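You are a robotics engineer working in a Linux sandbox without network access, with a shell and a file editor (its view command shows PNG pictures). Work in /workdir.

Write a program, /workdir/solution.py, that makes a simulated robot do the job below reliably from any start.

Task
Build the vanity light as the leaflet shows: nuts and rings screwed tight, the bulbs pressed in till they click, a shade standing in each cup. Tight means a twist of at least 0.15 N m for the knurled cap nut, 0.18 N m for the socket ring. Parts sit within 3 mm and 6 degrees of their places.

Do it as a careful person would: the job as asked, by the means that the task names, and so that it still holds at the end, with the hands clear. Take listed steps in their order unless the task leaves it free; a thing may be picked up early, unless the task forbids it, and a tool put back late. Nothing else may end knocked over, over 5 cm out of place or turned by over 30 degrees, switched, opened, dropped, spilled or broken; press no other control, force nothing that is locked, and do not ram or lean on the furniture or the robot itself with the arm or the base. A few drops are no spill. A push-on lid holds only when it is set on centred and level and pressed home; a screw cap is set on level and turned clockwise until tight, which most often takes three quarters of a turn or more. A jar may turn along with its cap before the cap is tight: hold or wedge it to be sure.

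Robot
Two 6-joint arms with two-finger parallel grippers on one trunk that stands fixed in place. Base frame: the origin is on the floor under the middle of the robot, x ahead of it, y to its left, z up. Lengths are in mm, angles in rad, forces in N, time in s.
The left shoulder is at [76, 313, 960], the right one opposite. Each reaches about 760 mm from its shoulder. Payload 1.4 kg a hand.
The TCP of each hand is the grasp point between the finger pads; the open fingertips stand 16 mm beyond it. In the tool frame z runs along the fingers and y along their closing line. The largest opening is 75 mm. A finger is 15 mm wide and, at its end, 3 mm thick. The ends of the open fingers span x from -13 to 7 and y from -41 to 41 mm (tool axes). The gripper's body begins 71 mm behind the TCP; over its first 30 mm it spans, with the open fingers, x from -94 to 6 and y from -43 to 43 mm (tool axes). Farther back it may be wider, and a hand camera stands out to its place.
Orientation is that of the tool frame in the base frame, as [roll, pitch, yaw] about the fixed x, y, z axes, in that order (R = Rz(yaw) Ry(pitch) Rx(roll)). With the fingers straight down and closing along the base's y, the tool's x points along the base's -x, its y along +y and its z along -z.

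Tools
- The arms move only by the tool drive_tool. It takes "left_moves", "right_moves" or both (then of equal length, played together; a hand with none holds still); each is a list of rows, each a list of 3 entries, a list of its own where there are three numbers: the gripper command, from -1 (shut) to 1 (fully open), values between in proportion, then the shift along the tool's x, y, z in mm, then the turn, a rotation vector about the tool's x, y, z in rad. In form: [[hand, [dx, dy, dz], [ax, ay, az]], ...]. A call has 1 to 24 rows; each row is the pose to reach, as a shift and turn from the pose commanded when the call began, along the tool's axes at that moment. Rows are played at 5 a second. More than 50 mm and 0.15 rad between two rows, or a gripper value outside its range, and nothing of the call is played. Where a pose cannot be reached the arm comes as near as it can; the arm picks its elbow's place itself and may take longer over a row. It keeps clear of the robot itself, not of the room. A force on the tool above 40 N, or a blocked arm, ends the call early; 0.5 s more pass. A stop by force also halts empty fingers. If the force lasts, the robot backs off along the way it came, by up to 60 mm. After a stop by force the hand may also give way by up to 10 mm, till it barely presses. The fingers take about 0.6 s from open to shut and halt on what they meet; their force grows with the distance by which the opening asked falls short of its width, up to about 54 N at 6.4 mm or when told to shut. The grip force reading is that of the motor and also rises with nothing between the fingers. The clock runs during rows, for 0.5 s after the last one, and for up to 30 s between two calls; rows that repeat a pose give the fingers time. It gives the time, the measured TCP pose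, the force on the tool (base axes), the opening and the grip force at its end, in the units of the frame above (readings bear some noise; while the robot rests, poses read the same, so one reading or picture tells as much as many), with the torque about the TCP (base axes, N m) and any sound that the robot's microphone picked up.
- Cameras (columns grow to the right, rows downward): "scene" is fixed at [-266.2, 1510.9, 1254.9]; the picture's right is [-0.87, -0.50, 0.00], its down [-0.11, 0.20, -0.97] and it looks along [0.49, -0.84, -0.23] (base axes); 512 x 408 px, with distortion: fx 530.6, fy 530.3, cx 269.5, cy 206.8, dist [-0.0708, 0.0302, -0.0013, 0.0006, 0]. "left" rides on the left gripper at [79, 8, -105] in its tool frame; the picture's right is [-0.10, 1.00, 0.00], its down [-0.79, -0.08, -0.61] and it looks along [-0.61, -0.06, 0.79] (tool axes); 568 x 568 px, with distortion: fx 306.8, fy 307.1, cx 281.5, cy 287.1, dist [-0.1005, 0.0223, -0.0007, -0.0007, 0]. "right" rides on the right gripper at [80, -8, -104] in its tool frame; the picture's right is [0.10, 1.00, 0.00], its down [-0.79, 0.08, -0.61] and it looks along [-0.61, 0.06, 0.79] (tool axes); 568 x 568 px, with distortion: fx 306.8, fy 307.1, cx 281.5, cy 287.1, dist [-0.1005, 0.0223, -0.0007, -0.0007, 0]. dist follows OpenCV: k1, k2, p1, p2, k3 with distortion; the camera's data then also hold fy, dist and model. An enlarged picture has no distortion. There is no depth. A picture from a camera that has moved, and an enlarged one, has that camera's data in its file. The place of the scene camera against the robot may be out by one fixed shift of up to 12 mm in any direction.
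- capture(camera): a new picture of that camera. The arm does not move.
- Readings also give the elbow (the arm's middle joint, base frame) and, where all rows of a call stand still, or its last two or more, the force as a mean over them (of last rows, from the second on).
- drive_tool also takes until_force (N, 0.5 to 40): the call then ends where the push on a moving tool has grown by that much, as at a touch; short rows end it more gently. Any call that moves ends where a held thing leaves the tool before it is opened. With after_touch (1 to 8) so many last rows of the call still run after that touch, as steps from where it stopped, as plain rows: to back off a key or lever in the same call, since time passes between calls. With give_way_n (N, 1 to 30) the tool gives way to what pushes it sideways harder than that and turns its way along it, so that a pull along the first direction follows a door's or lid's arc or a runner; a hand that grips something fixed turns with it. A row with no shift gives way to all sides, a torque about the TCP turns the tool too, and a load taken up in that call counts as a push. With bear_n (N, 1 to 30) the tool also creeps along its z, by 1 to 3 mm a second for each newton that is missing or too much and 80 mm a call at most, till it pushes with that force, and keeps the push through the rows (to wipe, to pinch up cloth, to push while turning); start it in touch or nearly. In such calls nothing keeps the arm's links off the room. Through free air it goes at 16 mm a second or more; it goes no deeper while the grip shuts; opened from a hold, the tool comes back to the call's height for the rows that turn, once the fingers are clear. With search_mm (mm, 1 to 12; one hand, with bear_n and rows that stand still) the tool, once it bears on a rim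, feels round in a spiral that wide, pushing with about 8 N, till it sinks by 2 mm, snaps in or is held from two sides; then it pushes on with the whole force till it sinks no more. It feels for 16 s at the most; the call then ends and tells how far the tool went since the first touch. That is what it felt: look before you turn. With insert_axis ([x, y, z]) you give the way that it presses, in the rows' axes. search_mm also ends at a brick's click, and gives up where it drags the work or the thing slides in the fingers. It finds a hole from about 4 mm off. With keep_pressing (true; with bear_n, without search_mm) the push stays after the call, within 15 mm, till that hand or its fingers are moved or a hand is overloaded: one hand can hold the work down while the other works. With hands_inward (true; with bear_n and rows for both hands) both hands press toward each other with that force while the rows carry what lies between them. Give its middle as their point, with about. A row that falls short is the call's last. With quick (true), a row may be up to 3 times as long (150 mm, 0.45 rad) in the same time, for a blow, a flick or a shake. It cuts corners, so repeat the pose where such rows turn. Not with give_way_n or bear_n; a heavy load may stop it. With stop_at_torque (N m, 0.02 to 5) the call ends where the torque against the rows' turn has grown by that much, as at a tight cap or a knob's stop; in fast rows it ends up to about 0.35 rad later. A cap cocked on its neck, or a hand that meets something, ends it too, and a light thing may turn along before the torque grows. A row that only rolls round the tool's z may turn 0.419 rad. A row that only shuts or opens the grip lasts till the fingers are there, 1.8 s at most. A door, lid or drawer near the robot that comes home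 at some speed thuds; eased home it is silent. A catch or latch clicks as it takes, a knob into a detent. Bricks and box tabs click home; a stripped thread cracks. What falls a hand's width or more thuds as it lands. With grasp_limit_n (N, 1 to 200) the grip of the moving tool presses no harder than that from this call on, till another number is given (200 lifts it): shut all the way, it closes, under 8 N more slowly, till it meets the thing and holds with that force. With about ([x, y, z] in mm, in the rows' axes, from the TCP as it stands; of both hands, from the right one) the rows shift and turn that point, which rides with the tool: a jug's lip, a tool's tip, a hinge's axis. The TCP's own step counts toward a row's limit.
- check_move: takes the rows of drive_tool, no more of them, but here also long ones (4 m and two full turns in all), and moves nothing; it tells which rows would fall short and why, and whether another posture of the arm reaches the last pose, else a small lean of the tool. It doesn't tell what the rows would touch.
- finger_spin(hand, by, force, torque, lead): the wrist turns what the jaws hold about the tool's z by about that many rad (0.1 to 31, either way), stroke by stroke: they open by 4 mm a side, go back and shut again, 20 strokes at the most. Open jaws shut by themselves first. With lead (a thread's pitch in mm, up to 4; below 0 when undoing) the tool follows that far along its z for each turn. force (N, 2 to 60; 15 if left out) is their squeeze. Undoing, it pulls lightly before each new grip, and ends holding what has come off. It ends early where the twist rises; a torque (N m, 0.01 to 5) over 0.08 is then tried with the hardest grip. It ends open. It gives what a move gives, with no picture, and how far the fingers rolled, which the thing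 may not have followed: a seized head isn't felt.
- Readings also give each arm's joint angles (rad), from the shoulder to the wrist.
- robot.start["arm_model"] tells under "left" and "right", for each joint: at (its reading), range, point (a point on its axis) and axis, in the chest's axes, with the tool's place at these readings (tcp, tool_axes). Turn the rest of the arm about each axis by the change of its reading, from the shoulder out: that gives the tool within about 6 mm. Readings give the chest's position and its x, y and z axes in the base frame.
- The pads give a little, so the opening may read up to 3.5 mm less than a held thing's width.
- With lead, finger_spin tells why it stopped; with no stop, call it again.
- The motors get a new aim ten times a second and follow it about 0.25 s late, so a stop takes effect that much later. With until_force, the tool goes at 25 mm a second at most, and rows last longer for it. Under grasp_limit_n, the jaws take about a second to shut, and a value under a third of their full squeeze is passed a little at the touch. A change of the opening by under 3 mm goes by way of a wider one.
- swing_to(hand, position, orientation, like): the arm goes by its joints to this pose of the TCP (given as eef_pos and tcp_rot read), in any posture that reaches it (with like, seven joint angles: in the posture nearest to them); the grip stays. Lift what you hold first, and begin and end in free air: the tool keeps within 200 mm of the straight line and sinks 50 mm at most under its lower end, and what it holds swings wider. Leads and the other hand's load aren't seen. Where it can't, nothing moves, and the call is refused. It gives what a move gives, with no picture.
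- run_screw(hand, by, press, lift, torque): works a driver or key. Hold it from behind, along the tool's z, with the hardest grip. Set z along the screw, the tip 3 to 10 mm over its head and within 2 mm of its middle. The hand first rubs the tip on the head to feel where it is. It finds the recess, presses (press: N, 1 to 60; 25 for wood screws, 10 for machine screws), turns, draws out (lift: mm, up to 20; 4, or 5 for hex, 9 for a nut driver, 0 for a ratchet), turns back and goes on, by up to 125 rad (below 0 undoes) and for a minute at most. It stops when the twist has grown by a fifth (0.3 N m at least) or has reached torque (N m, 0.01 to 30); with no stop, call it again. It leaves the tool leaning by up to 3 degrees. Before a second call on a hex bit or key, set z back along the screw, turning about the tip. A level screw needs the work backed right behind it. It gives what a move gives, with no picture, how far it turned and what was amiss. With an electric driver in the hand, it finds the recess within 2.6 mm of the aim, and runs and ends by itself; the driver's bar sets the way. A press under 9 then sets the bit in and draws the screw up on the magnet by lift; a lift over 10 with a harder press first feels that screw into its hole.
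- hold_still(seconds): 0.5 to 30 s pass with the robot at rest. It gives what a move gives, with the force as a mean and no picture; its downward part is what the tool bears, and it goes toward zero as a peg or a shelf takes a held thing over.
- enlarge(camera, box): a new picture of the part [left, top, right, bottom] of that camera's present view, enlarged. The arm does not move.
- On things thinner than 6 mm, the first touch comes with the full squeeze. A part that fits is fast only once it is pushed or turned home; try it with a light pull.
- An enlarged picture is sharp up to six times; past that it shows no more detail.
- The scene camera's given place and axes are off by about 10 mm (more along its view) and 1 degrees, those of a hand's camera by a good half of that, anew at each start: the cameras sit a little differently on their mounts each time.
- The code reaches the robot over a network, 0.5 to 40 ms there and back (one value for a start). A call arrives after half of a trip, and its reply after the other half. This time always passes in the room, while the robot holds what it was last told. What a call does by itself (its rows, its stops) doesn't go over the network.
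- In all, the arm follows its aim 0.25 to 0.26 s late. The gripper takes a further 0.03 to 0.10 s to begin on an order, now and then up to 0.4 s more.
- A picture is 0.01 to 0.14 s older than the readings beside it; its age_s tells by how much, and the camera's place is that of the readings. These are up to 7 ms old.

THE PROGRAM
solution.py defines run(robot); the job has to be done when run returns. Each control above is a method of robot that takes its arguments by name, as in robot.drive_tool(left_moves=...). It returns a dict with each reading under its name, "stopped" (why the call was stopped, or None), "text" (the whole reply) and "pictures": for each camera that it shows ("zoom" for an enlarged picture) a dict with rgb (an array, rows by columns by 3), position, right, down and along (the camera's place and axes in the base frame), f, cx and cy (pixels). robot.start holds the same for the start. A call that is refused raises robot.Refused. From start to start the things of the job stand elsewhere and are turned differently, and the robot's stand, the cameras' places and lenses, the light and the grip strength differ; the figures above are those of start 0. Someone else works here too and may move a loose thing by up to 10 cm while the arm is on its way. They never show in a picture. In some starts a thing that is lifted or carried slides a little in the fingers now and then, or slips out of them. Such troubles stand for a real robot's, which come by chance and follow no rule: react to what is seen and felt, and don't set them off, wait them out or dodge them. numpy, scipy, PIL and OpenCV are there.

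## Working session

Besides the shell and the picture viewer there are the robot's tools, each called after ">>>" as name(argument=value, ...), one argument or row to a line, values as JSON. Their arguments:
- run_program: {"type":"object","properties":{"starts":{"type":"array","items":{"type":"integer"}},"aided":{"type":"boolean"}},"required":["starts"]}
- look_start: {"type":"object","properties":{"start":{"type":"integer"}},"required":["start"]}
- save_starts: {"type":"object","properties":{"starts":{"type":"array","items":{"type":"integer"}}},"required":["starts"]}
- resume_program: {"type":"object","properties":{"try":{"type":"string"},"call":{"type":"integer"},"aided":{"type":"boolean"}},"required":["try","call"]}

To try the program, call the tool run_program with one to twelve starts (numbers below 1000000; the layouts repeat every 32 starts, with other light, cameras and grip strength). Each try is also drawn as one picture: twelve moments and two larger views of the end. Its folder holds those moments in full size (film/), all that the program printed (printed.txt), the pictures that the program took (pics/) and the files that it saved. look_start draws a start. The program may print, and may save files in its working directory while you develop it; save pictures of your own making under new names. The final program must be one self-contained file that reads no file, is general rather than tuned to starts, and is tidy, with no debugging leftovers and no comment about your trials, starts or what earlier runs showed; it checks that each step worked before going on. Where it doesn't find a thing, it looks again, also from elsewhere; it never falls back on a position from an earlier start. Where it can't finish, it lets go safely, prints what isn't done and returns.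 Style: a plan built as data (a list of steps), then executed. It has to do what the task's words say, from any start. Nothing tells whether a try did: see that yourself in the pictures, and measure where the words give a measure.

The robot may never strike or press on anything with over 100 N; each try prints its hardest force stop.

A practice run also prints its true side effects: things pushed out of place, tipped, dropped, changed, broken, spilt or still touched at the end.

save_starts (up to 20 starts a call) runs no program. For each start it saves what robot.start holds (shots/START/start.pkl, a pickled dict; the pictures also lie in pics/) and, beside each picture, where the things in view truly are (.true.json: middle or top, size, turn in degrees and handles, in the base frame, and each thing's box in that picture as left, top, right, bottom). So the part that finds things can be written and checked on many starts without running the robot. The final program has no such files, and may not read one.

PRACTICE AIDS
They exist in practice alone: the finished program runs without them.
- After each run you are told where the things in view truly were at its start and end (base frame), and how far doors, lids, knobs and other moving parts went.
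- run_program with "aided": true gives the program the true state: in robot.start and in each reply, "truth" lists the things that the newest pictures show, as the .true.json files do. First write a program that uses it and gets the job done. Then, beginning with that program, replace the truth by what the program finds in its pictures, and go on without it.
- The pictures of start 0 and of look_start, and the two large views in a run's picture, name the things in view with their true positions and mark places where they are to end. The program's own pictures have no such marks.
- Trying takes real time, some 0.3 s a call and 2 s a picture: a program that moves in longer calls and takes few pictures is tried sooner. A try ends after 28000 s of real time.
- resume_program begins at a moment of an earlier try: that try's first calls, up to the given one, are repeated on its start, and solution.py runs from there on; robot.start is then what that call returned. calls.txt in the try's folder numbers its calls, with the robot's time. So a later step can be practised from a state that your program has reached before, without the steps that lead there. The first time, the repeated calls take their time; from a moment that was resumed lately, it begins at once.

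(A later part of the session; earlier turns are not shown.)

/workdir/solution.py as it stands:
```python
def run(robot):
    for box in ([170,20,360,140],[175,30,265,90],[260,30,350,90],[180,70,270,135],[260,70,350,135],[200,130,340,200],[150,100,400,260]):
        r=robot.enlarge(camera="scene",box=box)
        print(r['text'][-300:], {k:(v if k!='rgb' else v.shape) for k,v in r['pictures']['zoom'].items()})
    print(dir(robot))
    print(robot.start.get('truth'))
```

>>> run_program(
  starts=[9],
  aided=true,
)

```text
start 9: the program ran to its end; ended at 0 s after 7 calls; force stops 0; side effects: none; picture: runs/003_start9/film.png
truly, at the start (base frame, mm): cover bar middle [369.0, -19.0, 744.0], turned -88.0 degrees; stem sleeve middle [362.0, 201.0, 750.0], turned 179.0 degrees; shade cup middle [435.0, 238.0, 748.0], turned 87.0 degrees; opal shade middle [489.0, -228.0, 782.0], turned -6.0 degrees; stem sleeve middle [454.0, 146.0, 750.0], turned -116.0 degrees; shade cup middle [523.0, 249.0, 748.0], turned -82.0 degrees; opal shade middle [536.0, -304.0, 782.0], turned 120.0 degrees; stem sleeve middle [447.0, -51.0, 750.0], turned -29.0 degrees; shade cup middle [627.0, 245.0, 748.0], turned 92.0 degrees; opal shade middle [613.0, -264.0, 782.0], turned -86.0 degrees; knurled cap nut middle [433.0, 13.0, 749.0], turned 116.0 degrees; knurled cap nut middle [680.0, -300.0, 749.0], turned -47.0 degrees; socket ring middle [458.0, -308.0, 753.0], turned 3.0 degrees; capsule bulb middle [456.0, 64.0, 766.0], turned -91.0 degrees; socket ring middle [463.0, -155.0, 753.0], turned 8.0 degrees; capsule bulb middle [614.0, 179.0, 766.0], turned -80.0 degrees
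truly, at the end (base frame, mm): cover bar middle [369.0, -19.0, 744.0], turned -88.0 degrees; stem sleeve middle [362.0, 201.0, 750.0], turned 179.0 degrees; shade cup middle [435.0, 238.0, 748.0], turned 87.0 degrees; opal shade middle [489.0, -228.0, 782.0], turned -6.0 degrees; stem sleeve middle [454.0, 146.0, 750.0], turned -116.0 degrees; shade cup middle [523.0, 249.0, 748.0], turned -82.0 degrees; opal shade middle [536.0, -304.0, 782.0], turned 120.0 degrees; stem sleeve middle [447.0, -51.0, 750.0], turned -29.0 degrees; shade cup middle [627.0, 245.0, 748.0], turned 92.0 degrees; opal shade middle [613.0, -264.0, 782.0], turned -86.0 degrees; knurled cap nut middle [433.0, 13.0, 749.0], turned 116.0 degrees; knurled cap nut middle [680.0, -300.0, 749.0], turned -47.0 degrees; socket ring middle [458.0, -308.0, 753.0], turned 3.0 degrees; capsule bulb middle [456.0, 64.0, 766.0], turned -91.0 degrees; socket ring middle [463.0, -155.0, 753.0], turned 8.0 degrees; capsule bulb middle [614.0, 179.0, 766.0], turned -80.0 degrees
 '__init_subclass__', '__le__', '__lt__', '__module__', '__ne__', '__new__', '__reduce__', '__reduce_ex__', '__repr__', '__setattr__', '__sizeof__', '__static_attributes__', '__str__', '__subclasshook__', '__weakref__', '_answer', '_n', 'start']
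[{'name': 'cover bar', 'centre': [369.0, -19.0, 744.0], 'size': [330.0, 56.0, 9.0], 'yaw': -88.0, 'tilt': 0, 'foot_top_z': [740.0, 749.0]}, {'name': 'stem sleeve', 'centre': [362.0, 201.0, 750.0], 'size': [30.0, 30.0, 20.0], 'yaw': 179.0, 'tilt': 0, 'foot_top_z': [740.0, 760.0]}, {'name': 'shade cup', 'centre': [435.0, 238.0, 748.0], 'size': [58.0, 58.0, 16.0], 'yaw': 87.0, 'tilt': 0, 'foot_top_z': [740.0, 756.0]}, {'name': 'opal shade', 'centre': [489.0, -228.0, 782.0], 'size': [49.0, 49.0, 85.0], 'yaw': -6.0, 'tilt': 0, 'foot_top_z': [740.0, 825.0]}, {'name': 'stem sleeve', 'centre': [454.0, 146.0, 750.0], 'size': [30.0, 30.0, 20.0], 'yaw': -116.0, 'tilt': 0, 'foot_top_z': [740.0, 760.0]}, {'name': 'shade cup', 'centre': [523.0, 249.0, 748.0], 'size': [58.0, 58.0, 16.0], 'yaw': -82.0, 'tilt': 0, 'foot_top_z': [740.0, 756.0]}, {'name': 'opal shade', 'centre': [536.0, -304.0, 782.0], 'size': [49.0, 49.0, 85.0], 'yaw': 120.0, 'tilt': 0, 'foot_top_z': [740.0, 825.0]}, {'name': 'stem sleeve', 'centre': [447.0, -51.0, 750.0], 'size': [30.0, 30.0, 20.0], 'yaw': -29.0, 'tilt': 0, 'foot_top_z': [740.0, 760.0]}, {'name': 'shade cup', 'centre': [627.0, 245.0, 748.0], 'size': [58.0, 58.0, 16.0], 'yaw': 92.0, 'tilt': 0, 'foot_top_z': [740.0, 756.0]}, {'name': 'opal shade', 'centre': [613.0, -264.0, 782.0], 'size': [49.0, 49.0, 85.0], 'yaw': -86.0, 'tilt': 0, 'foot_top_z': [740.0, 825.0]}, {'name': 'knurled cap nut', 'centre': [433.0, 13.0, 749.0], 'size': [23.0, 23.0, 19.0], 'yaw': 116.0, 'tilt': 0, 'foot_top_z': [740.0, 759.0]}, {'name': 'knurled cap nut', 'centre': [680.0, -300.0, 749.0], 'size': [23.0, 23.0, 19.0], 'yaw': -47.0, 'tilt': 0, 'foot_top_z': [740.0, 759.0]}, {'name': 'socket ring', 'centre': [458.0, -308.0, 753.0], 'size': [33.0, 33.0, 26.0], 'yaw': 3.0, 'tilt': 0, 'foot_top_z':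 [740.0, 766.0]}, {'name': 'capsule bulb', 'centre': [456.0, 64.0, 766.0], 'size': [16.0, 16.0, 53.0], 'yaw': -91.0, 'tilt': 0, 'foot_top_z': [740.0, 793.0]}, {'name': 'socket ring', 'centre': [463.0, -155.0, 753.0], 'size': [33.0, 33.0, 26.0], 'yaw': 8.0, 'tilt': 0, 'foot_top_z': [740.0, 766.0]}, {'name': 'capsule bulb', 'centre': [614.0, 179.0, 766.0], 'size': [16.0, 16.0, 53.0], 'yaw': -80.0, 'tilt': 0, 'foot_top_z': [740.0, 793.0]}]
```

```bash
cd /workdir; ls -R runs/003_start9; head -c 3000 runs/003_start9/printed.txt
```

```text
runs/003_start9:
calls.txt
film
film.png
pics
printed.txt
solution.py

runs/003_start9/film:
00_0s.png
01_0s.png
02_0s.png
03_0s.png
04_0s.png
05_0s.png
06_0s.png
07_0s.png
08_0s.png
09_0s.png
10_0s.png
11_0s.png

runs/003_start9/pics:
000_left.json
000_left.png
000_right.json
000_right.png
000_scene.json
000_scene.png
001_zoom.json
001_zoom.png
002_zoom.json
002_zoom.png
003_zoom.json
003_zoom.png
004_zoom.json
004_zoom.png
005_zoom.json
005_zoom.png
006_zoom.json
006_zoom.png
007_zoom.json
007_zoom.png
2.64 times; it has an f, cx and cy of its own {'position': array([ 219.7,   -6.2, 1835.6]), 'right': array([-0.0476, -0.9989,  0.    ]), 'down': array([-0.981 ,  0.0468, -0.1881]), 'along': array([ 0.1879, -0.009 , -0.9821]), 'f': 980.0, 'cx': 268.3, 'cy': 544.9, 'age_s': 0.09, 'rgb': (410, 512, 3)}
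5.58 times; it has an f, cx and cy of its own {'position': array([ 219.7,   -6.2, 1835.6]), 'right': array([-0.0476, -0.9989,  0.    ]), 'down': array([-0.981 ,  0.0468, -0.1881]), 'along': array([ 0.1879, -0.009 , -0.9821]), 'f': 2067.7, 'cx': 537.1, 'cy': 1034.4, 'age_s': 0.043, 'rgb': (410, 512, 3)}
5.60 times; it has an f, cx and cy of its own {'position': array([ 219.7,   -6.2, 1835.6]), 'right': array([-0.0476, -0.9989,  0.    ]), 'down': array([-0.981 ,  0.0468, -0.1881]), 'along': array([ 0.1879, -0.009 , -0.9821]), 'f': 2075.7, 'cx': 53.9, 'cy': 1036.9, 'age_s': 0.063, 'rgb': (410, 512, 3)}
5.62 times; it has an f, cx and cy of its own {'position': array([ 219.7,   -6.2, 1835.6]), 'right': array([-0.0476, -0.9989,  0.    ]), 'down': array([-0.981 ,  0.0468, -0.1881]), 'along': array([ 0.1879, -0.009 , -0.9821]), 'f': 2081.8, 'cx': 508.9, 'cy': 795.7, 'age_s': 0.083, 'rgb': (410, 512, 3)}
5.63 times; it has an f, cx and cy of its own {'position': array([ 219.7,   -6.2, 1835.6]), 'right': array([-0.0476, -0.9989,  0.    ]), 'down': array([-0.981 ,  0.0468, -0.1881]), 'along': array([ 0.1879, -0.009 , -0.9821]), 'f': 2085.8, 'cx': 54.2, 'cy': 796.4, 'age_s': 0.103, 'rgb': (410, 512, 3)}
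3.64 times; it has an f, cx and cy of its own {'position': array([ 219.7,   -6.2, 1835.6]), 'right': array([-0.0476, -0.9989,  0.    ]), 'down': array([-0.981 ,  0.0468, -0.1881]), 'along': array([ 0.1879, -0.009 , -0.9821]), 'f': 1349.4, 'cx': 254.1, 'cy': 357.6, 'age_s': 0.066, 'rgb': (410, 512, 3)}
2.02 times; it has an f, cx and cy of its own {'position': array([ 219.7,   -6.2, 1835.6]), 'right': array([-0.0476, -0.9989,  0.    ]), 'down': array([-0.981 ,  0.0468, -0.1881]), 'along': array([ 0.1879, -0.009 , -0.9821]), 'f': 750.0, 'cx': 244.7, 'cy': 259.7, 'age_s': 0.086, 'rgb': (410, 512, 3)}
['Refused', '__class__', '__delattr__', '__dict__', '__dir__', '__doc__', '__eq__', '__firstlineno__', '__format__', '__ge__', '__getattr__', '__getattribute__', '__getstate__', '__gt__', '__hash__', '__init__', '__init_subclass__', '__le__', '__lt__', '__module__', '__ne__', '__new__', '__reduce__', '__reduce_ex__', '__repr__', '__setattr__', '__sizeof__', '__static_attributes__', '__str__', '__subclasshook__', '__weakref__', '_answer', '_n', 'start']
[{'name': 'cover bar', 'centre': [369.0, -19.0, 744.0], 'size': [330.0, 56.0, 9.0], 'yaw': -88.0, 'tilt': 0, 'foot_top_z': [740.0, 749.0]}, {'name': 'stem sleeve', 'centre': [362.0, 201.0, 750.0], 'size': [30.0, 30.0, 20.0], 'yaw': 179.0, 'tilt': 0, 'foot_top_z': [740.0, 760.0]}, {'name': 'shade cup', 'centre': [435.0, 238.0, 748.0], 'size': [58.0, 58.0, 16.0], 'yaw': 87.0, 'tilt': 0, 'foot_top_z': [740.0, 756.0]}, {'name
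```

View /workdir/runs/003_start9/film.png

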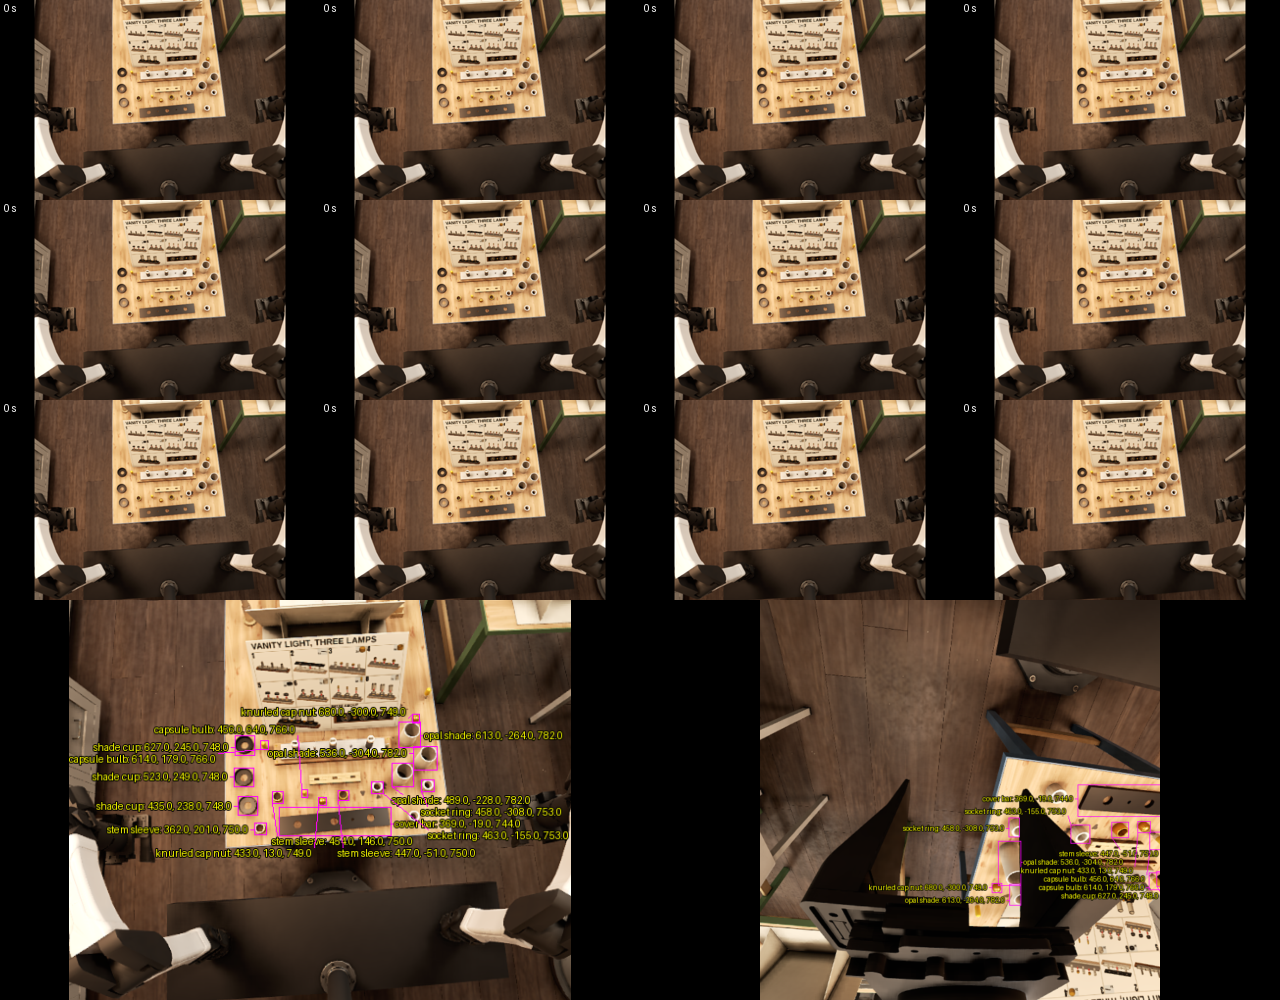

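```bash
cd /workdir; cat > dev/tile.py <<'E'
import sys,cv2,numpy as np
# usage: tile.py out cols size files...
out=sys.argv[1];cols=int(sys.argv[2]);size=int(sys.argv[3]);fs=sys.argv[4:]
ims=[]
for f in fs:
    im=cv2.imread(f);s=size/max(im.shape[:2])
    im=cv2.resize(im,None,fx=s,fy=s,interpolation=cv2.INTER_CUBIC if s>1 else cv2.INTER_AREA)
    cv2.putText(im,f.split('/')[-1][:-4],(3,14),0,0.5,(0,255,255),1)
    ims.append(im)
H=max(i.shape[0] for i in ims);W=max(i.shape[1] for i in ims)
rows=(len(ims)+cols-1)//cols
M=np.zeros((rows*H,cols*W,3),np.uint8)
for k,im in enumerate(ims):
    r,c=divmod(k,cols);M[r*H:r*H+im.shape[0],c*W:c*W+im.shape[1]]=im
cv2.imwrite(out,M)
E
python3 dev/tile.py view/m.png 2 800 runs/003_start9/pics/00[2-7]_zoom.png
```

```text
(no output)
```

View /workdir/view/m.png

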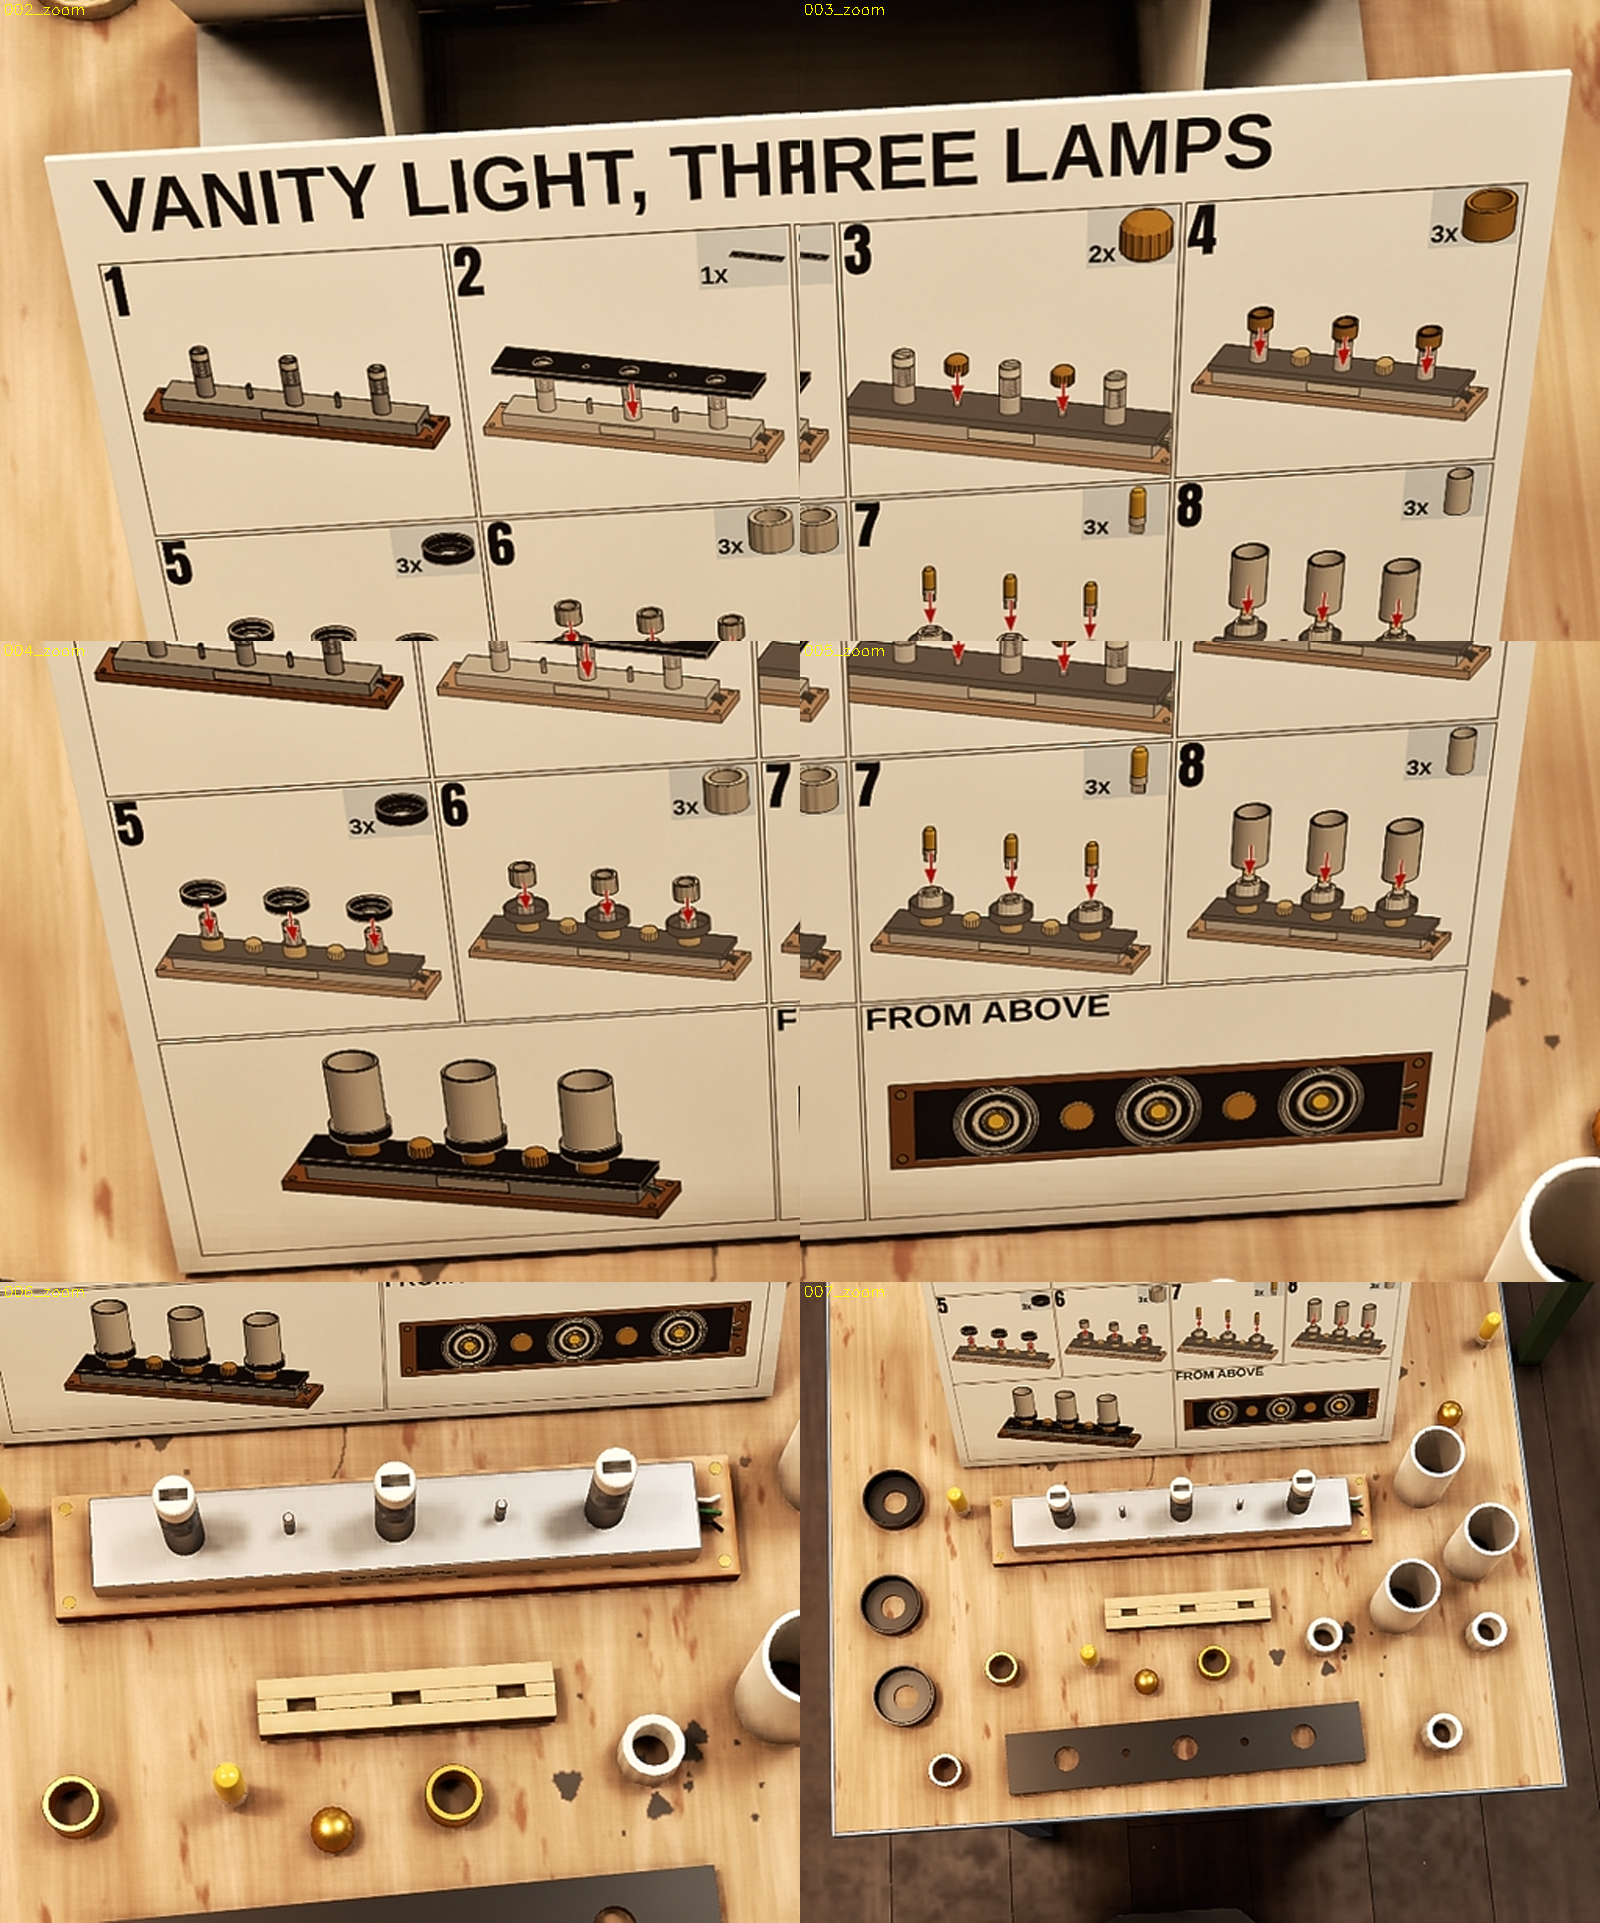

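```bash
cd /workdir; cat > dev/kin0.py <<'E'
import numpy as np
from scipy.spatial.transform import Rotation as Rot
def rv(v): return Rot.from_rotvec(v).as_matrix()
def pose(R,p):
    T=np.eye(4);T[:3,:3]=R;T[:3,3]=p;return T
def tool_R(az,tilt):
    """closing line level; az heading of the hand, tilt: fingers point outward"""
    return rv([0,0,az])@rv([0,-tilt,0])@np.diag([-1.,1,-1])
def read_pose(r,h):
    return pose(Rot.from_euler('xyz',r[h+'_tcp_rot']).as_matrix(),r[h+'_eef_pos'])
J=[0,1,3,4,5,6]
class Arm:
    def __init__(s,start,h):
        m=start['arm_model'][h];c=np.array(start['chest position'])
        s.q0=np.array(m['at'])[J];s.rng=np.array(m['range'])[J]
        s.pt=np.array(m['point'])[J]+c;s.ax=np.array(m['axis'])[J];s.ax/=np.linalg.norm(s.ax,axis=1)[:,None]
        s.T0=pose(Rot.from_matrix(np.array(m['tool_axes']).T).as_matrix(),np.array(m['tcp'])+c)
    def fk(s,q,full=False):
        T=np.eye(4);P=[];A=[]
        for i in range(6):
            P.append(T[:3,:3]@s.pt[i]+T[:3,3]);A.append(T[:3,:3]@s.ax[i])
            R=rv(s.ax[i]*(q[i]-s.q0[i]));T=T@pose(R,s.pt[i]-R@s.pt[i])
        T=T@s.T0
        return (T,np.array(P),np.array(A)) if full else T
    def ik(s,G,q=None,n=60):
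        q=np.array(s.q0 if q is None else q,float)
        for it in range(n):
            T,P,A=s.fk(q,True)
            e=np.r_[G[:3,3]-T[:3,3],200*Rot.from_matrix(G[:3,:3]@T[:3,:3].T).as_rotvec()]
            if np.linalg.norm(e)<0.01:break
            Jm=np.vstack([np.cross(A,T[:3,3]-P).T,200*A.T])
            d=np.linalg.solve(Jm.T@Jm+25*np.eye(6),Jm.T@e)
            d*=min(1,0.4/np.abs(d).max())
            q=np.clip(q+d,s.rng[:,0],s.rng[:,1]);q[2]=max(q[2],0.26)
        return q,np.linalg.norm(e)
E
cat > dev/t1.py <<'E'
import pickle,sys
sys.path.insert(0,'dev')
from kin0 import *
np.set_printoptions(precision=3,suppress=True,linewidth=160)
s=pickle.load(open('shots/0/start.pkl','rb'))
for h in ('left','right'):
    a=Arm(s,h)
    T,P,A=a.fk(np.array([0,0,np.pi/2,np.pi/2,np.pi/2,0]),True);print(T,P,A,sep='\n')
a=Arm(s,'left')
# feasible azimuth ranges by distance and tilt
for d in (500,550,600,630,660,690,720):
    for tilt in (-35,-20,0,15,25,35,45,55,65):
        ok=[]
        for az in range(-180,180,10):
            G=pose(tool_R(np.radians(az),np.radians(tilt)),[60+d,300,800])
            q,e=a.ik(G,[0,1,1,1,1.57,np.clip(np.radians(az),-2,2)],40)
            if e<0.5 and q[2]>0.45: ok.append(az)
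        if ok: print(d,tilt,ok)
E
time python3 dev/t1.py
```

```text
[[  -1.      -0.       0.     280.851]
 [  -0.       1.       0.     299.892]
 [  -0.       0.      -1.    1043.567]
 [   0.       0.       0.       1.   ]]
[[  59.9    299.9    918.9  ]
 [  79.875  299.868  959.8  ]
 [  79.888  299.92  1223.822]
 [ 324.876  299.932 1283.851]
 [ 364.364  299.966 1209.837]
 [ 324.901  299.893 1174.551]]
[[ 0.  0. -1.]
 [-0.  1.  0.]
 [-0.  1. -0.]
 [-0.  1.  0.]
 [ 1.  0.  0.]
 [-0. -0.  1.]]
[[  -1.       0.       0.     280.909]
 [   0.       1.       0.    -300.052]
 [  -0.       0.      -1.    1043.509]
 [   0.       0.       0.       1.   ]]
[[  59.9   -300.1    918.9  ]
 [  79.891 -300.061  959.8  ]
 [  79.907 -300.123 1223.786]
 [ 324.975 -300.099 1283.806]
 [ 364.421 -300.165 1209.819]
 [ 324.942 -300.053 1174.504]]
[[ 0.  0.  1.]
 [ 0.  1.  0.]
 [ 0.  1. -0.]
 [ 0.  1.  0.]
 [-1.  0. -0.]
 [ 0.  0. -1.]]
500 -35 [-120, -110, -100, -90, 90, 100, 110, 120]
500 -20 [-120, -110, -100, -90, 90, 100, 110, 120]
500 0 [-120, -110, -100, -90, -80, -70, -60, 60, 70, 80, 90, 100, 110, 120]
500 15 [-110, -100, -90, -80, -70, -60, -50, -40, -30, -20, -10, 0, 10, 20, 30, 40, 50, 60, 70, 80, 90, 100, 110]
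500 25 [-110, -100, -90, -80, -70, -60, -50, -40, -30, -20, -10, 0, 10, 20, 30, 40, 50, 60, 70, 80, 90, 100, 110]
500 35 [-90, -80, -70, -60, -50, -40, -30, -20, -10, 0, 10, 20, 30, 40, 50, 60, 70, 80, 90]
500 45 [-90, -80, -70, -60, -50, -40, -30, -20, -10, 0, 10, 20, 30, 40, 50, 60, 70, 80, 90]
500 55 [-80, -70, -60, -50, -40, -30, -20, -10, 0, 10, 20, 30, 40, 50, 60, 70, 80]
500 65 [-80, -70, -60, -50, -40, -30, -20, -10, 0, 10, 20, 30, 40, 50, 60, 70, 80]
550 -35 [-120, -110, 110, 120]
550 -20 [-120, -110, 110, 120]
550 25 [-60, -50, -40, -30, -20, -10, 0, 10, 20, 30, 40, 50, 60]
550 35 [-70, -60, -50, -40, -30, -20, -10, 0, 10, 20, 30, 40, 50, 60, 70]
550 45 [-70, -60, -50, -40, -30, -20, -10, 0, 10, 20, 30, 40, 50, 60, 70]
550 55 [-70, -60, -50, -40, -30, -20, -10, 0, 10, 20, 30, 40, 50, 60, 70]
550 65 [-70, -60, -50, -40, -30, -20, -10, 0, 10, 20, 30, 40, 50, 60, 70]
600 -35 [-120, 120]
600 35 [-40, -30, -20, -10, 0, 10, 20, 30, 40]
600 45 [-50, -40, -30, -20, -10, 0, 10, 20, 30, 40, 50]
600 55 [-60, -50, -40, -30, -20, -10, 0, 10, 20, 30, 40, 50, 60]
600 65 [-60, -50, -40, -30, -20, -10, 0, 10, 20, 30, 40, 50, 60]
630 35 [0]
630 45 [-40, -30, -20, -10, 0, 10, 20, 30, 40]
630 55 [-50, -40, -30, -20, -10, 0, 10, 20, 30, 40, 50]
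630 65 [-50, -40, -30, -20, -10, 0, 10, 20, 30, 40, 50]
660 45 [-20, -10, 0, 10, 20]
660 55 [-40, -30, -20, -10, 0, 10, 20, 30, 40]
660 65 [-50, -40, -30, -20, -10, 0, 10, 20, 30, 40, 50]
690 55 [-20, -10, 0, 10, 20]
690 65 [-30, -20, -10, 0, 10, 20, 30]
720 65 [-20, -10, 0, 10, 20]
real	0m17.626s
user	0m17.633s
sys	0m0.068s
```

```bash
cd /workdir; cat dev/kin0.py > solution.py; cat >> solution.py <<'E'
import pickle,time,os
def run(robot):
    print(os.getcwd())
    log=[('start',{},robot.start)]
    def call(name,**k):
        t=time.time()
        try: r=getattr(robot,name)(**k)
        except robot.Refused as e:
            print('refused',name,e);return None
        log.append((name,k,r));print(name,'%.2fs'%(time.time()-t),list(r.get('pictures',{})),r.get('stopped'))
        return r
    def swing(h,p,az,tilt):
        R=tool_R(np.radians(az),np.radians(tilt))
        r=call('swing_to',hand=h,position=[float(v) for v in p],orientation=Rot.from_matrix(R).as_euler('xyz').tolist())
        if r:
            T=read_pose(r,h);print('  err',(T[:3,3]-p).round(1),np.degrees(Rot.from_matrix(T[:3,:3]@R.T).as_rotvec()).round(2),r[h+'_contact_force'],r[h+'_wrist_torque'],r['t'])
        return r
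    r=swing('left',[450,200,950],-20,0);print(r['text'])
    r=call('capture',camera='left');print(r['text'],r.keys())
    r=call('drive_tool',left_moves=[[1,[0,0,10],[0,0,0]]]*3);print(r['text'])
    r=call('check_move',left_moves=[[1,[-300,0,10],[0,0,0]]]);print(r['text'],r.keys())
    r=call('hold_still',seconds=0.5);print(r['text'])
    for h,sg in (('left',1),('right',-1)):
        for p,az,t in [([450,200,950],-20,0),([500,100,950],-30,0),([500,0,930],-30,15),([450,0,930],0,-10),([520,100,900],-25,30),([560,0,900],-30,40),([560,0,900],-60,40),([560,0,900],0,40),
            ([560,100,900],-20,30),([560,100,900],20,35),([480,150,900],-90,0),([480,150,900],-110,-20),([480,150,900],60,10),([400,100,1000],-40,-20),([600,250,900],-5,35),([500,250,880],-5,10),([420,220,880],-20,0)]:
            if swing(h,[p[0],sg*p[1],p[2]],sg*az,t): call('capture',camera=h)
        swing(h,[280,sg*440,990],0,0)
    pickle.dump(log,open('log.pkl','wb'))
E
```

```text
(no output)
```

>>> run_program(
  starts=[9],
  aided=true,
)

```text
start 9: the program ran to its end; ended at 34 s after 67 calls; force stops 0; side effects: none; picture: runs/004_start9/film.png
truly, at the start (base frame, mm): cover bar middle [369.0, -19.0, 744.0], turned -88.0 degrees; stem sleeve middle [362.0, 201.0, 750.0], turned 179.0 degrees; shade cup middle [435.0, 238.0, 748.0], turned 87.0 degrees; opal shade middle [489.0, -228.0, 782.0], turned -6.0 degrees; stem sleeve middle [454.0, 146.0, 750.0], turned -116.0 degrees; shade cup middle [523.0, 249.0, 748.0], turned -82.0 degrees; opal shade middle [536.0, -304.0, 782.0], turned 120.0 degrees; stem sleeve middle [447.0, -51.0, 750.0], turned -29.0 degrees; shade cup middle [627.0, 245.0, 748.0], turned 92.0 degrees; opal shade middle [613.0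, -264.0, 782.0], turned -86.0 degrees; knurled cap nut middle [433.0, 13.0, 749.0], turned 116.0 degrees; knurled cap nut middle [680.0, -300.0, 749.0], turned -47.0 degrees; socket ring middle [458.0, -308.0, 753.0], turned 3.0 degrees; capsule bulb middle [456.0, 64.0, 766.0], turned -91.0 degrees; socket ring middle [463.0, -155.0, 753.0], turned 8.0 degrees; capsule bulb middle [614.0, 179.0, 766.0], turned -80.0 degrees
truly, at the end (base frame, mm): cover bar middle [369.0, -19.0, 744.0], turned -88.0 degrees; stem sleeve middle [362.0, 201.0, 750.0], turned 179.0 degrees; shade cup middle [435.0, 238.0, 748.0], turned 87.0 degrees; opal shade middle [489.0, -228.0, 782.0], turned -6.0 degrees; stem sleeve middle [454.0, 146.0, 750.0], turned -116.0 degrees; shade cup middle [523.0, 249.0, 748.0], turned -82.0 degrees; opal shade middle [536.0, -304.0, 782.0], turned 120.0 degrees; stem sleeve middle [447.0, -51.0, 750.0], turned -29.0 degrees; shade cup middle [627.0, 245.0, 748.0], turned 92.0 degrees; opal shade middle [613.0, -264.0, 782.0], turned -86.0 degrees; knurled cap nut middle [433.0, 13.0, 749.0], turned 116.0 degrees; knurled cap nut middle [680.0, -300.0, 749.0], turned -47.0 degrees; socket ring middle [458.0, -308.0, 753.0], turned 3.0 degrees; capsule bulb middle [456.0, 64.0, 766.0], turned -91.0 degrees; socket ring middle [463.0, -155.0, 753.0], turned 8.0 degrees; capsule bulb middle [614.0, 179.0, 766.0], turned -80.0 degrees
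s [] None
  err [  6.7   2.  -11. ] [ 0.39 -1.04  0.07] [-1.3, 0.8, -1.7] [0.02, -0.06, 0.02] 16.1
capture 1.42s ['left'] None
swing_to 0.76s [] None
  err [ 3.7 -3.5 -7.2] [0.36 0.06 1.  ] [4.8, -1.6, -0.8] [0.02, -0.1, 0.02] 17.0
capture 1.64s ['left'] None
swing_to 1.25s [] None
  err [5.8 3.7 1.4] [ 1.2  -1.19  1.54] [2.1, 0.4, 0.7] [0.02, -0.07, 0.0] 18.2
swing_to 1.20s [] None
  err [-0.5  6.2 -1.8] [ 0.68 -0.72  2.5 ] [-5.4, -0.5, -2.0] [-0.02, -0.08, 0.05] 19.6
capture 1.58s ['right'] None
refused swing_to it found no way there; nothing moved
refused swing_to it found no way there; nothing moved
refused swing_to it found no way there; nothing moved
swing_to 0.81s [] None
  err [-15.   -5.3 -19.1] [-2.95  4.91  0.94] [6.9, 2.0, -0.6] [-0.07, 0.07, 0.03] 20.6
capture 1.38s ['right'] None
swing_to 0.67s [] None
  err [-7.4  2.5  5.2] [-0.32  0.15  1.49] [-7.7, -2.3, -2.1] [-0.15, -0.03, -0.02] 21.5
capture 1.32s ['right'] None
swing_to 0.62s [] None
  err [ 5.4 -3.7  9.7] [ 0.2  -1.18 -4.18] [-7.9, -4.1, -1.8] [0.02, -0.01, -0.06] 22.4
capture 1.58s ['right'] None
swing_to 0.88s [] None
  err [-6.5  8.4  6.1] [0.26 0.71 5.55] [-7.2, -4.9, -1.1] [0.05, -0.03, 0.04] 23.5
capture 1.33s ['right'] None
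swing_to 0.67s [] None
  err [  8.5 -18.1 -15. ] [-1.58  0.44 -5.79] [9.2, 1.5, 1.8] [0.13, 0.02, -0.03] 24.4
capture 1.41s ['right'] None
swing_to 0.85s [] None
  err [-1.9  5.3  2.7] [0.54 0.66 4.31] [-5.0, -3.4, -1.7] [0.01, -0.01, 0.04] 25.4
capture 1.30s ['right'] None
swing_to 1.07s [] None
  err [-0.9 -0.1  2.4] [-0.74 -1.5  -3.78] [-6.5, -2.1, -0.8] [-0.01, -0.04, -0.01] 26.8
capture 1.42s ['right'] None
swing_to 0.62s [] None
  err [-7.   8.1 -2. ] [ 2.9   1.09 -1.93] [1.7, 2.2, 1.2] [-0.01, 0.06, -0.01] 27.7
capture 1.52s ['right'] None
swing_to 1.08s [] None
  err [ -3.2  -2.8 -10.1] [-1.39  1.83  3.87] [7.5, 2.5, -0.2] [-0.06, 0.02, 0.04] 29.4
capture 1.49s ['right'] None
refused swing_to it found no way there; nothing moved
swing_to 0.83s [] None
  err [ -7.3  -3.6 -16.6] [ 0.94  3.53 -4.78] [7.2, 0.3, -1.0] [-0.01, 0.05, -0.06] 30.6
capture 1.23s ['right'] None
swing_to 0.77s [] None
  err [  6.4  -2.9 -11. ] [-0.57 -0.94 -0.1 ] [-1.7, -0.2, -1.7] [-0.03, -0.06, 0.03] 31.5
capture 1.39s ['right'] None
swing_to 0.59s [] None
  err [ 1.9  2.2 -6.8] [-0.4   0.53 -1.17] [5.0, 1.5, 0.8] [-0.05, -0.05, -0.06] 32.4
capture 1.15s ['right'] None
swing_to 0.79s [] None
  err [ 4.  -2.2  2.4] [-1.14 -0.96 -1.53] [1.7, -1.0, 0.6] [-0.06, 0.01, -0.03] 33.6
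```

```bash
cd /workdir; ls runs/*; cat runs/004*/printed.txt | cut -c1-400
```

```text
runs/002_start1:
pics

runs/003_start9:
calls.txt
film
film.png
pics
printed.txt
solution.py

runs/004_start9:
calls.txt
film
film.png
log.pkl
pics
printed.txt
solution.py
/workdir/runs/004_start9
swing_to 0.98s [] None
  err [ 0.6 -6.7 -0.1] [-0.64 -0.92 -2.5 ] [-6.8, -0.1, -2.5] [-0.01, -0.07, -0.03] 1.3
t: 1.3
left_eef_pos: [450.6, 193.3, 949.9]
left_tcp_rot: [-3.137, 0.019, 2.749]
left_contact_force: [-6.8, -0.1, -2.5]
left_wrist_torque: [-0.01, -0.07, -0.03]
left_grip_width: 74.8
left_finger_force: 0.1
left_joint angles: [0.276, 0.721, 0.0, 0.962, 1.442, 1.564, -0.117]
left_elbow: [250.3, 247.3, 1160.2]
right_eef_pos: [250.3, -479.7, 992.4]
right_tcp_rot: [-3.133, -0.006, 3.129]
right_contact_force: [0.5, 0.7, -0.5]
right_wrist_torque: [0.03, -0.02, 0.01]
right_grip_width: 75.0
right_finger_force: 0.1
right_joint angles: [-0.649, 0.089, 0.0, 1.684, 1.368, 1.581, -0.637]
right_elbow: [96.5, -324.7, 1223.6]
chest position: [0.0, -0.2, 959.9]
chest axes: [[1.0, -0.0002, 0.0], [0.0002, 1.0, 0.0], [0.0, 0.0, 1.0]]
capture 2.48s ['left'] None
taken dict_keys(['stopped', 'text', 'taken', 'truth', 'pictures'])
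drive_tool 1.32s [] None
t: 2.4
left_eef_pos: [449.7, 198.6, 945.9]
left_tcp_rot: [-3.135, 0.008, 2.782]
left_contact_force: [2.3, -1.3, 1.9]
left_mean force: [1.27, -0.15, 1.54]
left_wrist_torque: [-0.04, 0.04, -0.01]
left_grip_width: 74.8
left_finger_force: 0.1
left_joint angles: [0.262, 0.719, 0.0, 0.981, 1.435, 1.564, -0.098]
left_elbow: [247.0, 251.0, 1159.9]
right_eef_pos: [250.4, -479.5, 992.4]
right_tcp_rot: [-3.133, -0.006, 3.129]
right_contact_force: [-0.3, -0.1, 0.0]
right_mean force: [0.07, 0.06, 0.09]
right_wrist_torque: [-0.01, -0.02, 0.02]
right_grip_width: 75.0
right_finger_force: 0.0
right_joint angles: [-0.649, 0.089, 0.0, 1.684, 1.368, 1.581, -0.637]
right_elbow: [95.8, -324.6, 1225.0]
left joints allow a turn about the tool's z of: [1.92, -2.094]
chest position: [0.0, -0.2, 959.9]
chest axes: [[1.0, 0.0, 0.0], [0.0, 1.0, 0.0], [0.0, 0.0, 1.0]]
check_move 0.27s [] None
left hand would fall short: row 1 (row 1: joint 4 at its end (1 is at the shoulder); short by 274.0 mm and 0.0 rad; no clear posture reaches the last pose from here) dict_keys(['stopped', 'text', 'left hand would fall short', 'truth', 'pictures'])
hold_still 1.12s [] None
t: 3.4
left_eef_pos: [449.9, 198.6, 945.7]
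left_tcp_rot: [-3.135, 0.008, 2.782]
left_contact_force: [2.3, -1.0, 1.1]
left_mean force: [1.81, -0.62, 2.14]
left_wrist_torque: [-0.03, 0.04, -0.03]
left_grip_width: 74.8
left_finger_force: 0.0
left_joint angles: [0.262, 0.719, 0.0, 0.983, 1.433, 1.564, -0.098]
left_elbow: [247.0, 251.0, 1159.9]
right_eef_pos: [250.4, -479.5, 992.4]
right_tcp_rot: [-3.133, -0.006, 3.129]
right_contact_force: [0.2, -0.1, 0.5]
right_mean force: [0.24, 0.27, -0.34]
right_wrist_torque: [-0.01, 0.01, 0.01]
right_grip_width: 75.0
right_finger_force: 0.0
right_joint angles: [-0.649, 0.089, 0.0, 1.684, 1.368, 1.581, -0.637]
right_elbow: [95.8, -324.6, 1225.0]
chest position: [0.0, -0.2, 959.9]
chest axes: [[1.0, 0.0, 0.0], [0.0, 1.0, 0.0], [0.0, 0.0, 1.0]]
swing_to 0.86s [] None
  err [-0.1 -1.6  0.6] [-0.55 -0.41 -0.61] [-6.4, 1.0, -2.5] [-0.04, -0.01, -0.06] 4.2
capture 1.67s ['left'] None
refused swing_to it found no way there; nothing moved
refused swing_to it found no way there; nothing moved
refused swing_to it found no way there; nothing moved
swing_to 0.76s [] None
  err [-16.8   6.  -20. ] [ 2.8   5.31 -0.98] [6.5, -3.2, -0.7] [0.05, 0.03, 0.0] 5.2
capture 2.31s ['left'] None
swing_to 0.80s [] None
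  err [-9.7 -2.2  4.2] [ 0.35  0.73 -1.55] [-6.9, 2.4, -1.1] [0.14, -0.02, 0.01] 6.2
capture 1.80s ['left'] None
swing_to 0.80s [] None
  err [ 5.8  3.6 10.2] [-0.05 -1.44  4.04] [-8.9, 3.6, -0.6] [-0.04, -0.09, 0.03] 7.1
capture 1.72s ['left'] None
swing_to 0.83s [] None
  err [-5.4 -9.3  6.8] [-0.75  0.56 -5.55] [-6.0, 6.3, -1.0] [-0.05, 0.0, -0.07] 8.2
capture 1.59s ['left'] None
swing_to 0.89s [] None
  err [  9.3  18.3 -15. ] [1.51 0.22 5.79] [7.2, -0.1, -0.5] [-0.1, -0.05, 0.06] 9.1
capture 1.54s ['left'] None
swing_to 0.85s [] None
  err [-2.5 -5.7 -2. ] [-0.4   1.01 -4.15] [-4.7, 2.9, -1.2] [-0.04, -0.02, 0.0] 10.0
capture 1.34s ['left'] None
swing_to 1.03s [] None
  err [-0.9  0.4 -4. ] [ 1.06 -0.75  3.61] [-5.4, 1.4, -2.0] [-0.02, -0.05, 0.0] 11.4
capture 1.68s ['left'] None
swing_to 0.68s [] None
  err [-5.5 -9.4  0.2] [-3.28  0.7   1.65] [1.2, -3.1, 1.2] [0.05, 0.03, -0.01] 12.3
capture 1.24s ['left'] None
swing_to 1.12s [] None
  err [-2.9  3.7 -9.5] [ 1.44  1.93 -3.67] [7.5, -3.1, 0.6] [0.04, 0.04, -0.05] 14.0
capture 1.92s ['left'] None
refused swing_to it found no way there; nothing moved
swing_to 0.88s [] None
  err [ -6.9   3.9 -14.6] [-0.94  3.36  4.49] [7.7, -0.5, 0.5] [0.05, 0.09, 0.06] 15.2
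capture 1.36s ['left'] None
swing_to 0.63s [] None
  err [  6.7   2.  -11. ] [ 0.39 -1.04  0.07] [-1.3, 0.8, -1.7] [0.02, -0.06, 0.02] 16.1
capture 1.42s ['left'] None
swing_to 0.76s [] None
  err [ 3.7 -3.5 -7.2] [0.36 0.06 1.  ] [4.8, -1.6, -0.8] [0.02, -0.1, 0.02] 17.0
capture 1.64s ['left'] None
swing_to 1.25s [] None
  err [5.8 3.7 1.4] [ 1.2  -1.19  1.54] [2.1, 0.4, 0.7] [0.02, -0.07, 0.0] 18.2
swing_to 1.20s [] None
  err [-0.5  6.2 -1.8] [ 0.68 -0.72  2.5 ] [-5.4, -0.5, -2.0] [-0.02, -0.08, 0.05] 19.6
capture 1.58s ['right'] None
refused swing_to it found no way there; nothing moved
refused swing_to it found no way there; nothing moved
refused swing_to it found no way there; nothing moved
swing_to 0.81s [] None
  err [-15.   -5.3 -19.1] [-2.95  4.91  0.94] [6.9, 2.0, -0.6] [-0.07, 0.07, 0.03] 20.6
capture 1.38s ['right'] None
swing_to 0.67s [] None
  err [-7.4  2.5  5.2] [-0.32  0.15  1.49] [-7.7, -2.3, -2.1] [-0.15, -0.03, -0.02] 21.5
capture 1.32s ['right'] None
swing_to 0.62s [] None
  err [ 5.4 -3.7  9.7] [ 0.2  -1.18 -4.18] [-7.9, -4.1, -1.8] [0.02, -0.01, -0.06] 22.4
capture 1.58s ['right'] None
swing_to 0.88s [] None
  err [-6.5  8.4  6.1] [0.26 0.71 5.55] [-7.2, -4.9, -1.1] [0.05, -0.03, 0.04] 23.5
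capture 1.33s ['right'] None
swing_to 0.67s [] None
  err [  8.5 -18.1 -15. ] [-1.58  0.44 -5.79] [9.2, 1.5, 1.8] [0.13, 0.02, -0.03] 24.4
capture 1.41s ['right'] None
swing_to 0.85s [] None
  err [-1.9  5.3  2.7] [0.54 0.66 4.31] [-5.0, -3.4, -1.7] [0.01, -0.01, 0.04] 25.4
capture 1.30s ['right'] None
swing_to 1.07s [] None
  err [-0.9 -0.1  2.4] [-0.74 -1.5  -3.78] [-6.5, -2.1, -0.8] [-0.01, -0.04, -0.01] 26.8
capture 1.42s ['right'] None
swing_to 0.62s [] None
  err [-7.   8.1 -2. ] [ 2.9   1.09 -1.93] [1.7, 2.2, 1.2] [-0.01, 0.06, -0.01] 27.7
capture 1.52s ['right'] None
swing_to 1.08s [] None
  err [ -3.2  -2.8 -10.1] [-1.39  1.83  3.87] [7.5, 2.5, -0.2] [-0.06, 0.02, 0.04] 29.4
capture 1.49s ['right'] None
refused swing_to it found no way there; nothing moved
swing_to 0.83s [] None
  err [ -7.3  -3.6 -16.6] [ 0.94  3.53 -4.78] [7.2, 0.3, -1.0] [-0.01, 0.05, -0.06] 30.6
capture 1.23s ['right'] None
swing_to 0.77s [] None
  err [  6.4  -2.9 -11. ] [-0.57 -0.94 -0.1 ] [-1.7, -0.2, -1.7] [-0.03, -0.06, 0.03] 31.5
capture 1.39s ['right'] None
swing_to 0.59s [] None
  err [ 1.9  2.2 -6.8] [-0.4   0.53 -1.17] [5.0, 1.5, 0.8] [-0.05, -0.05, -0.06] 32.4
capture 1.15s ['right'] None
swing_to 0.79s [] None
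  err [ 4.  -2.2  2.4] [-1.14 -0.96 -1.53] [1.7, -1.0, 0.6] [-0.06, 0.01, -0.03] 33.6
```

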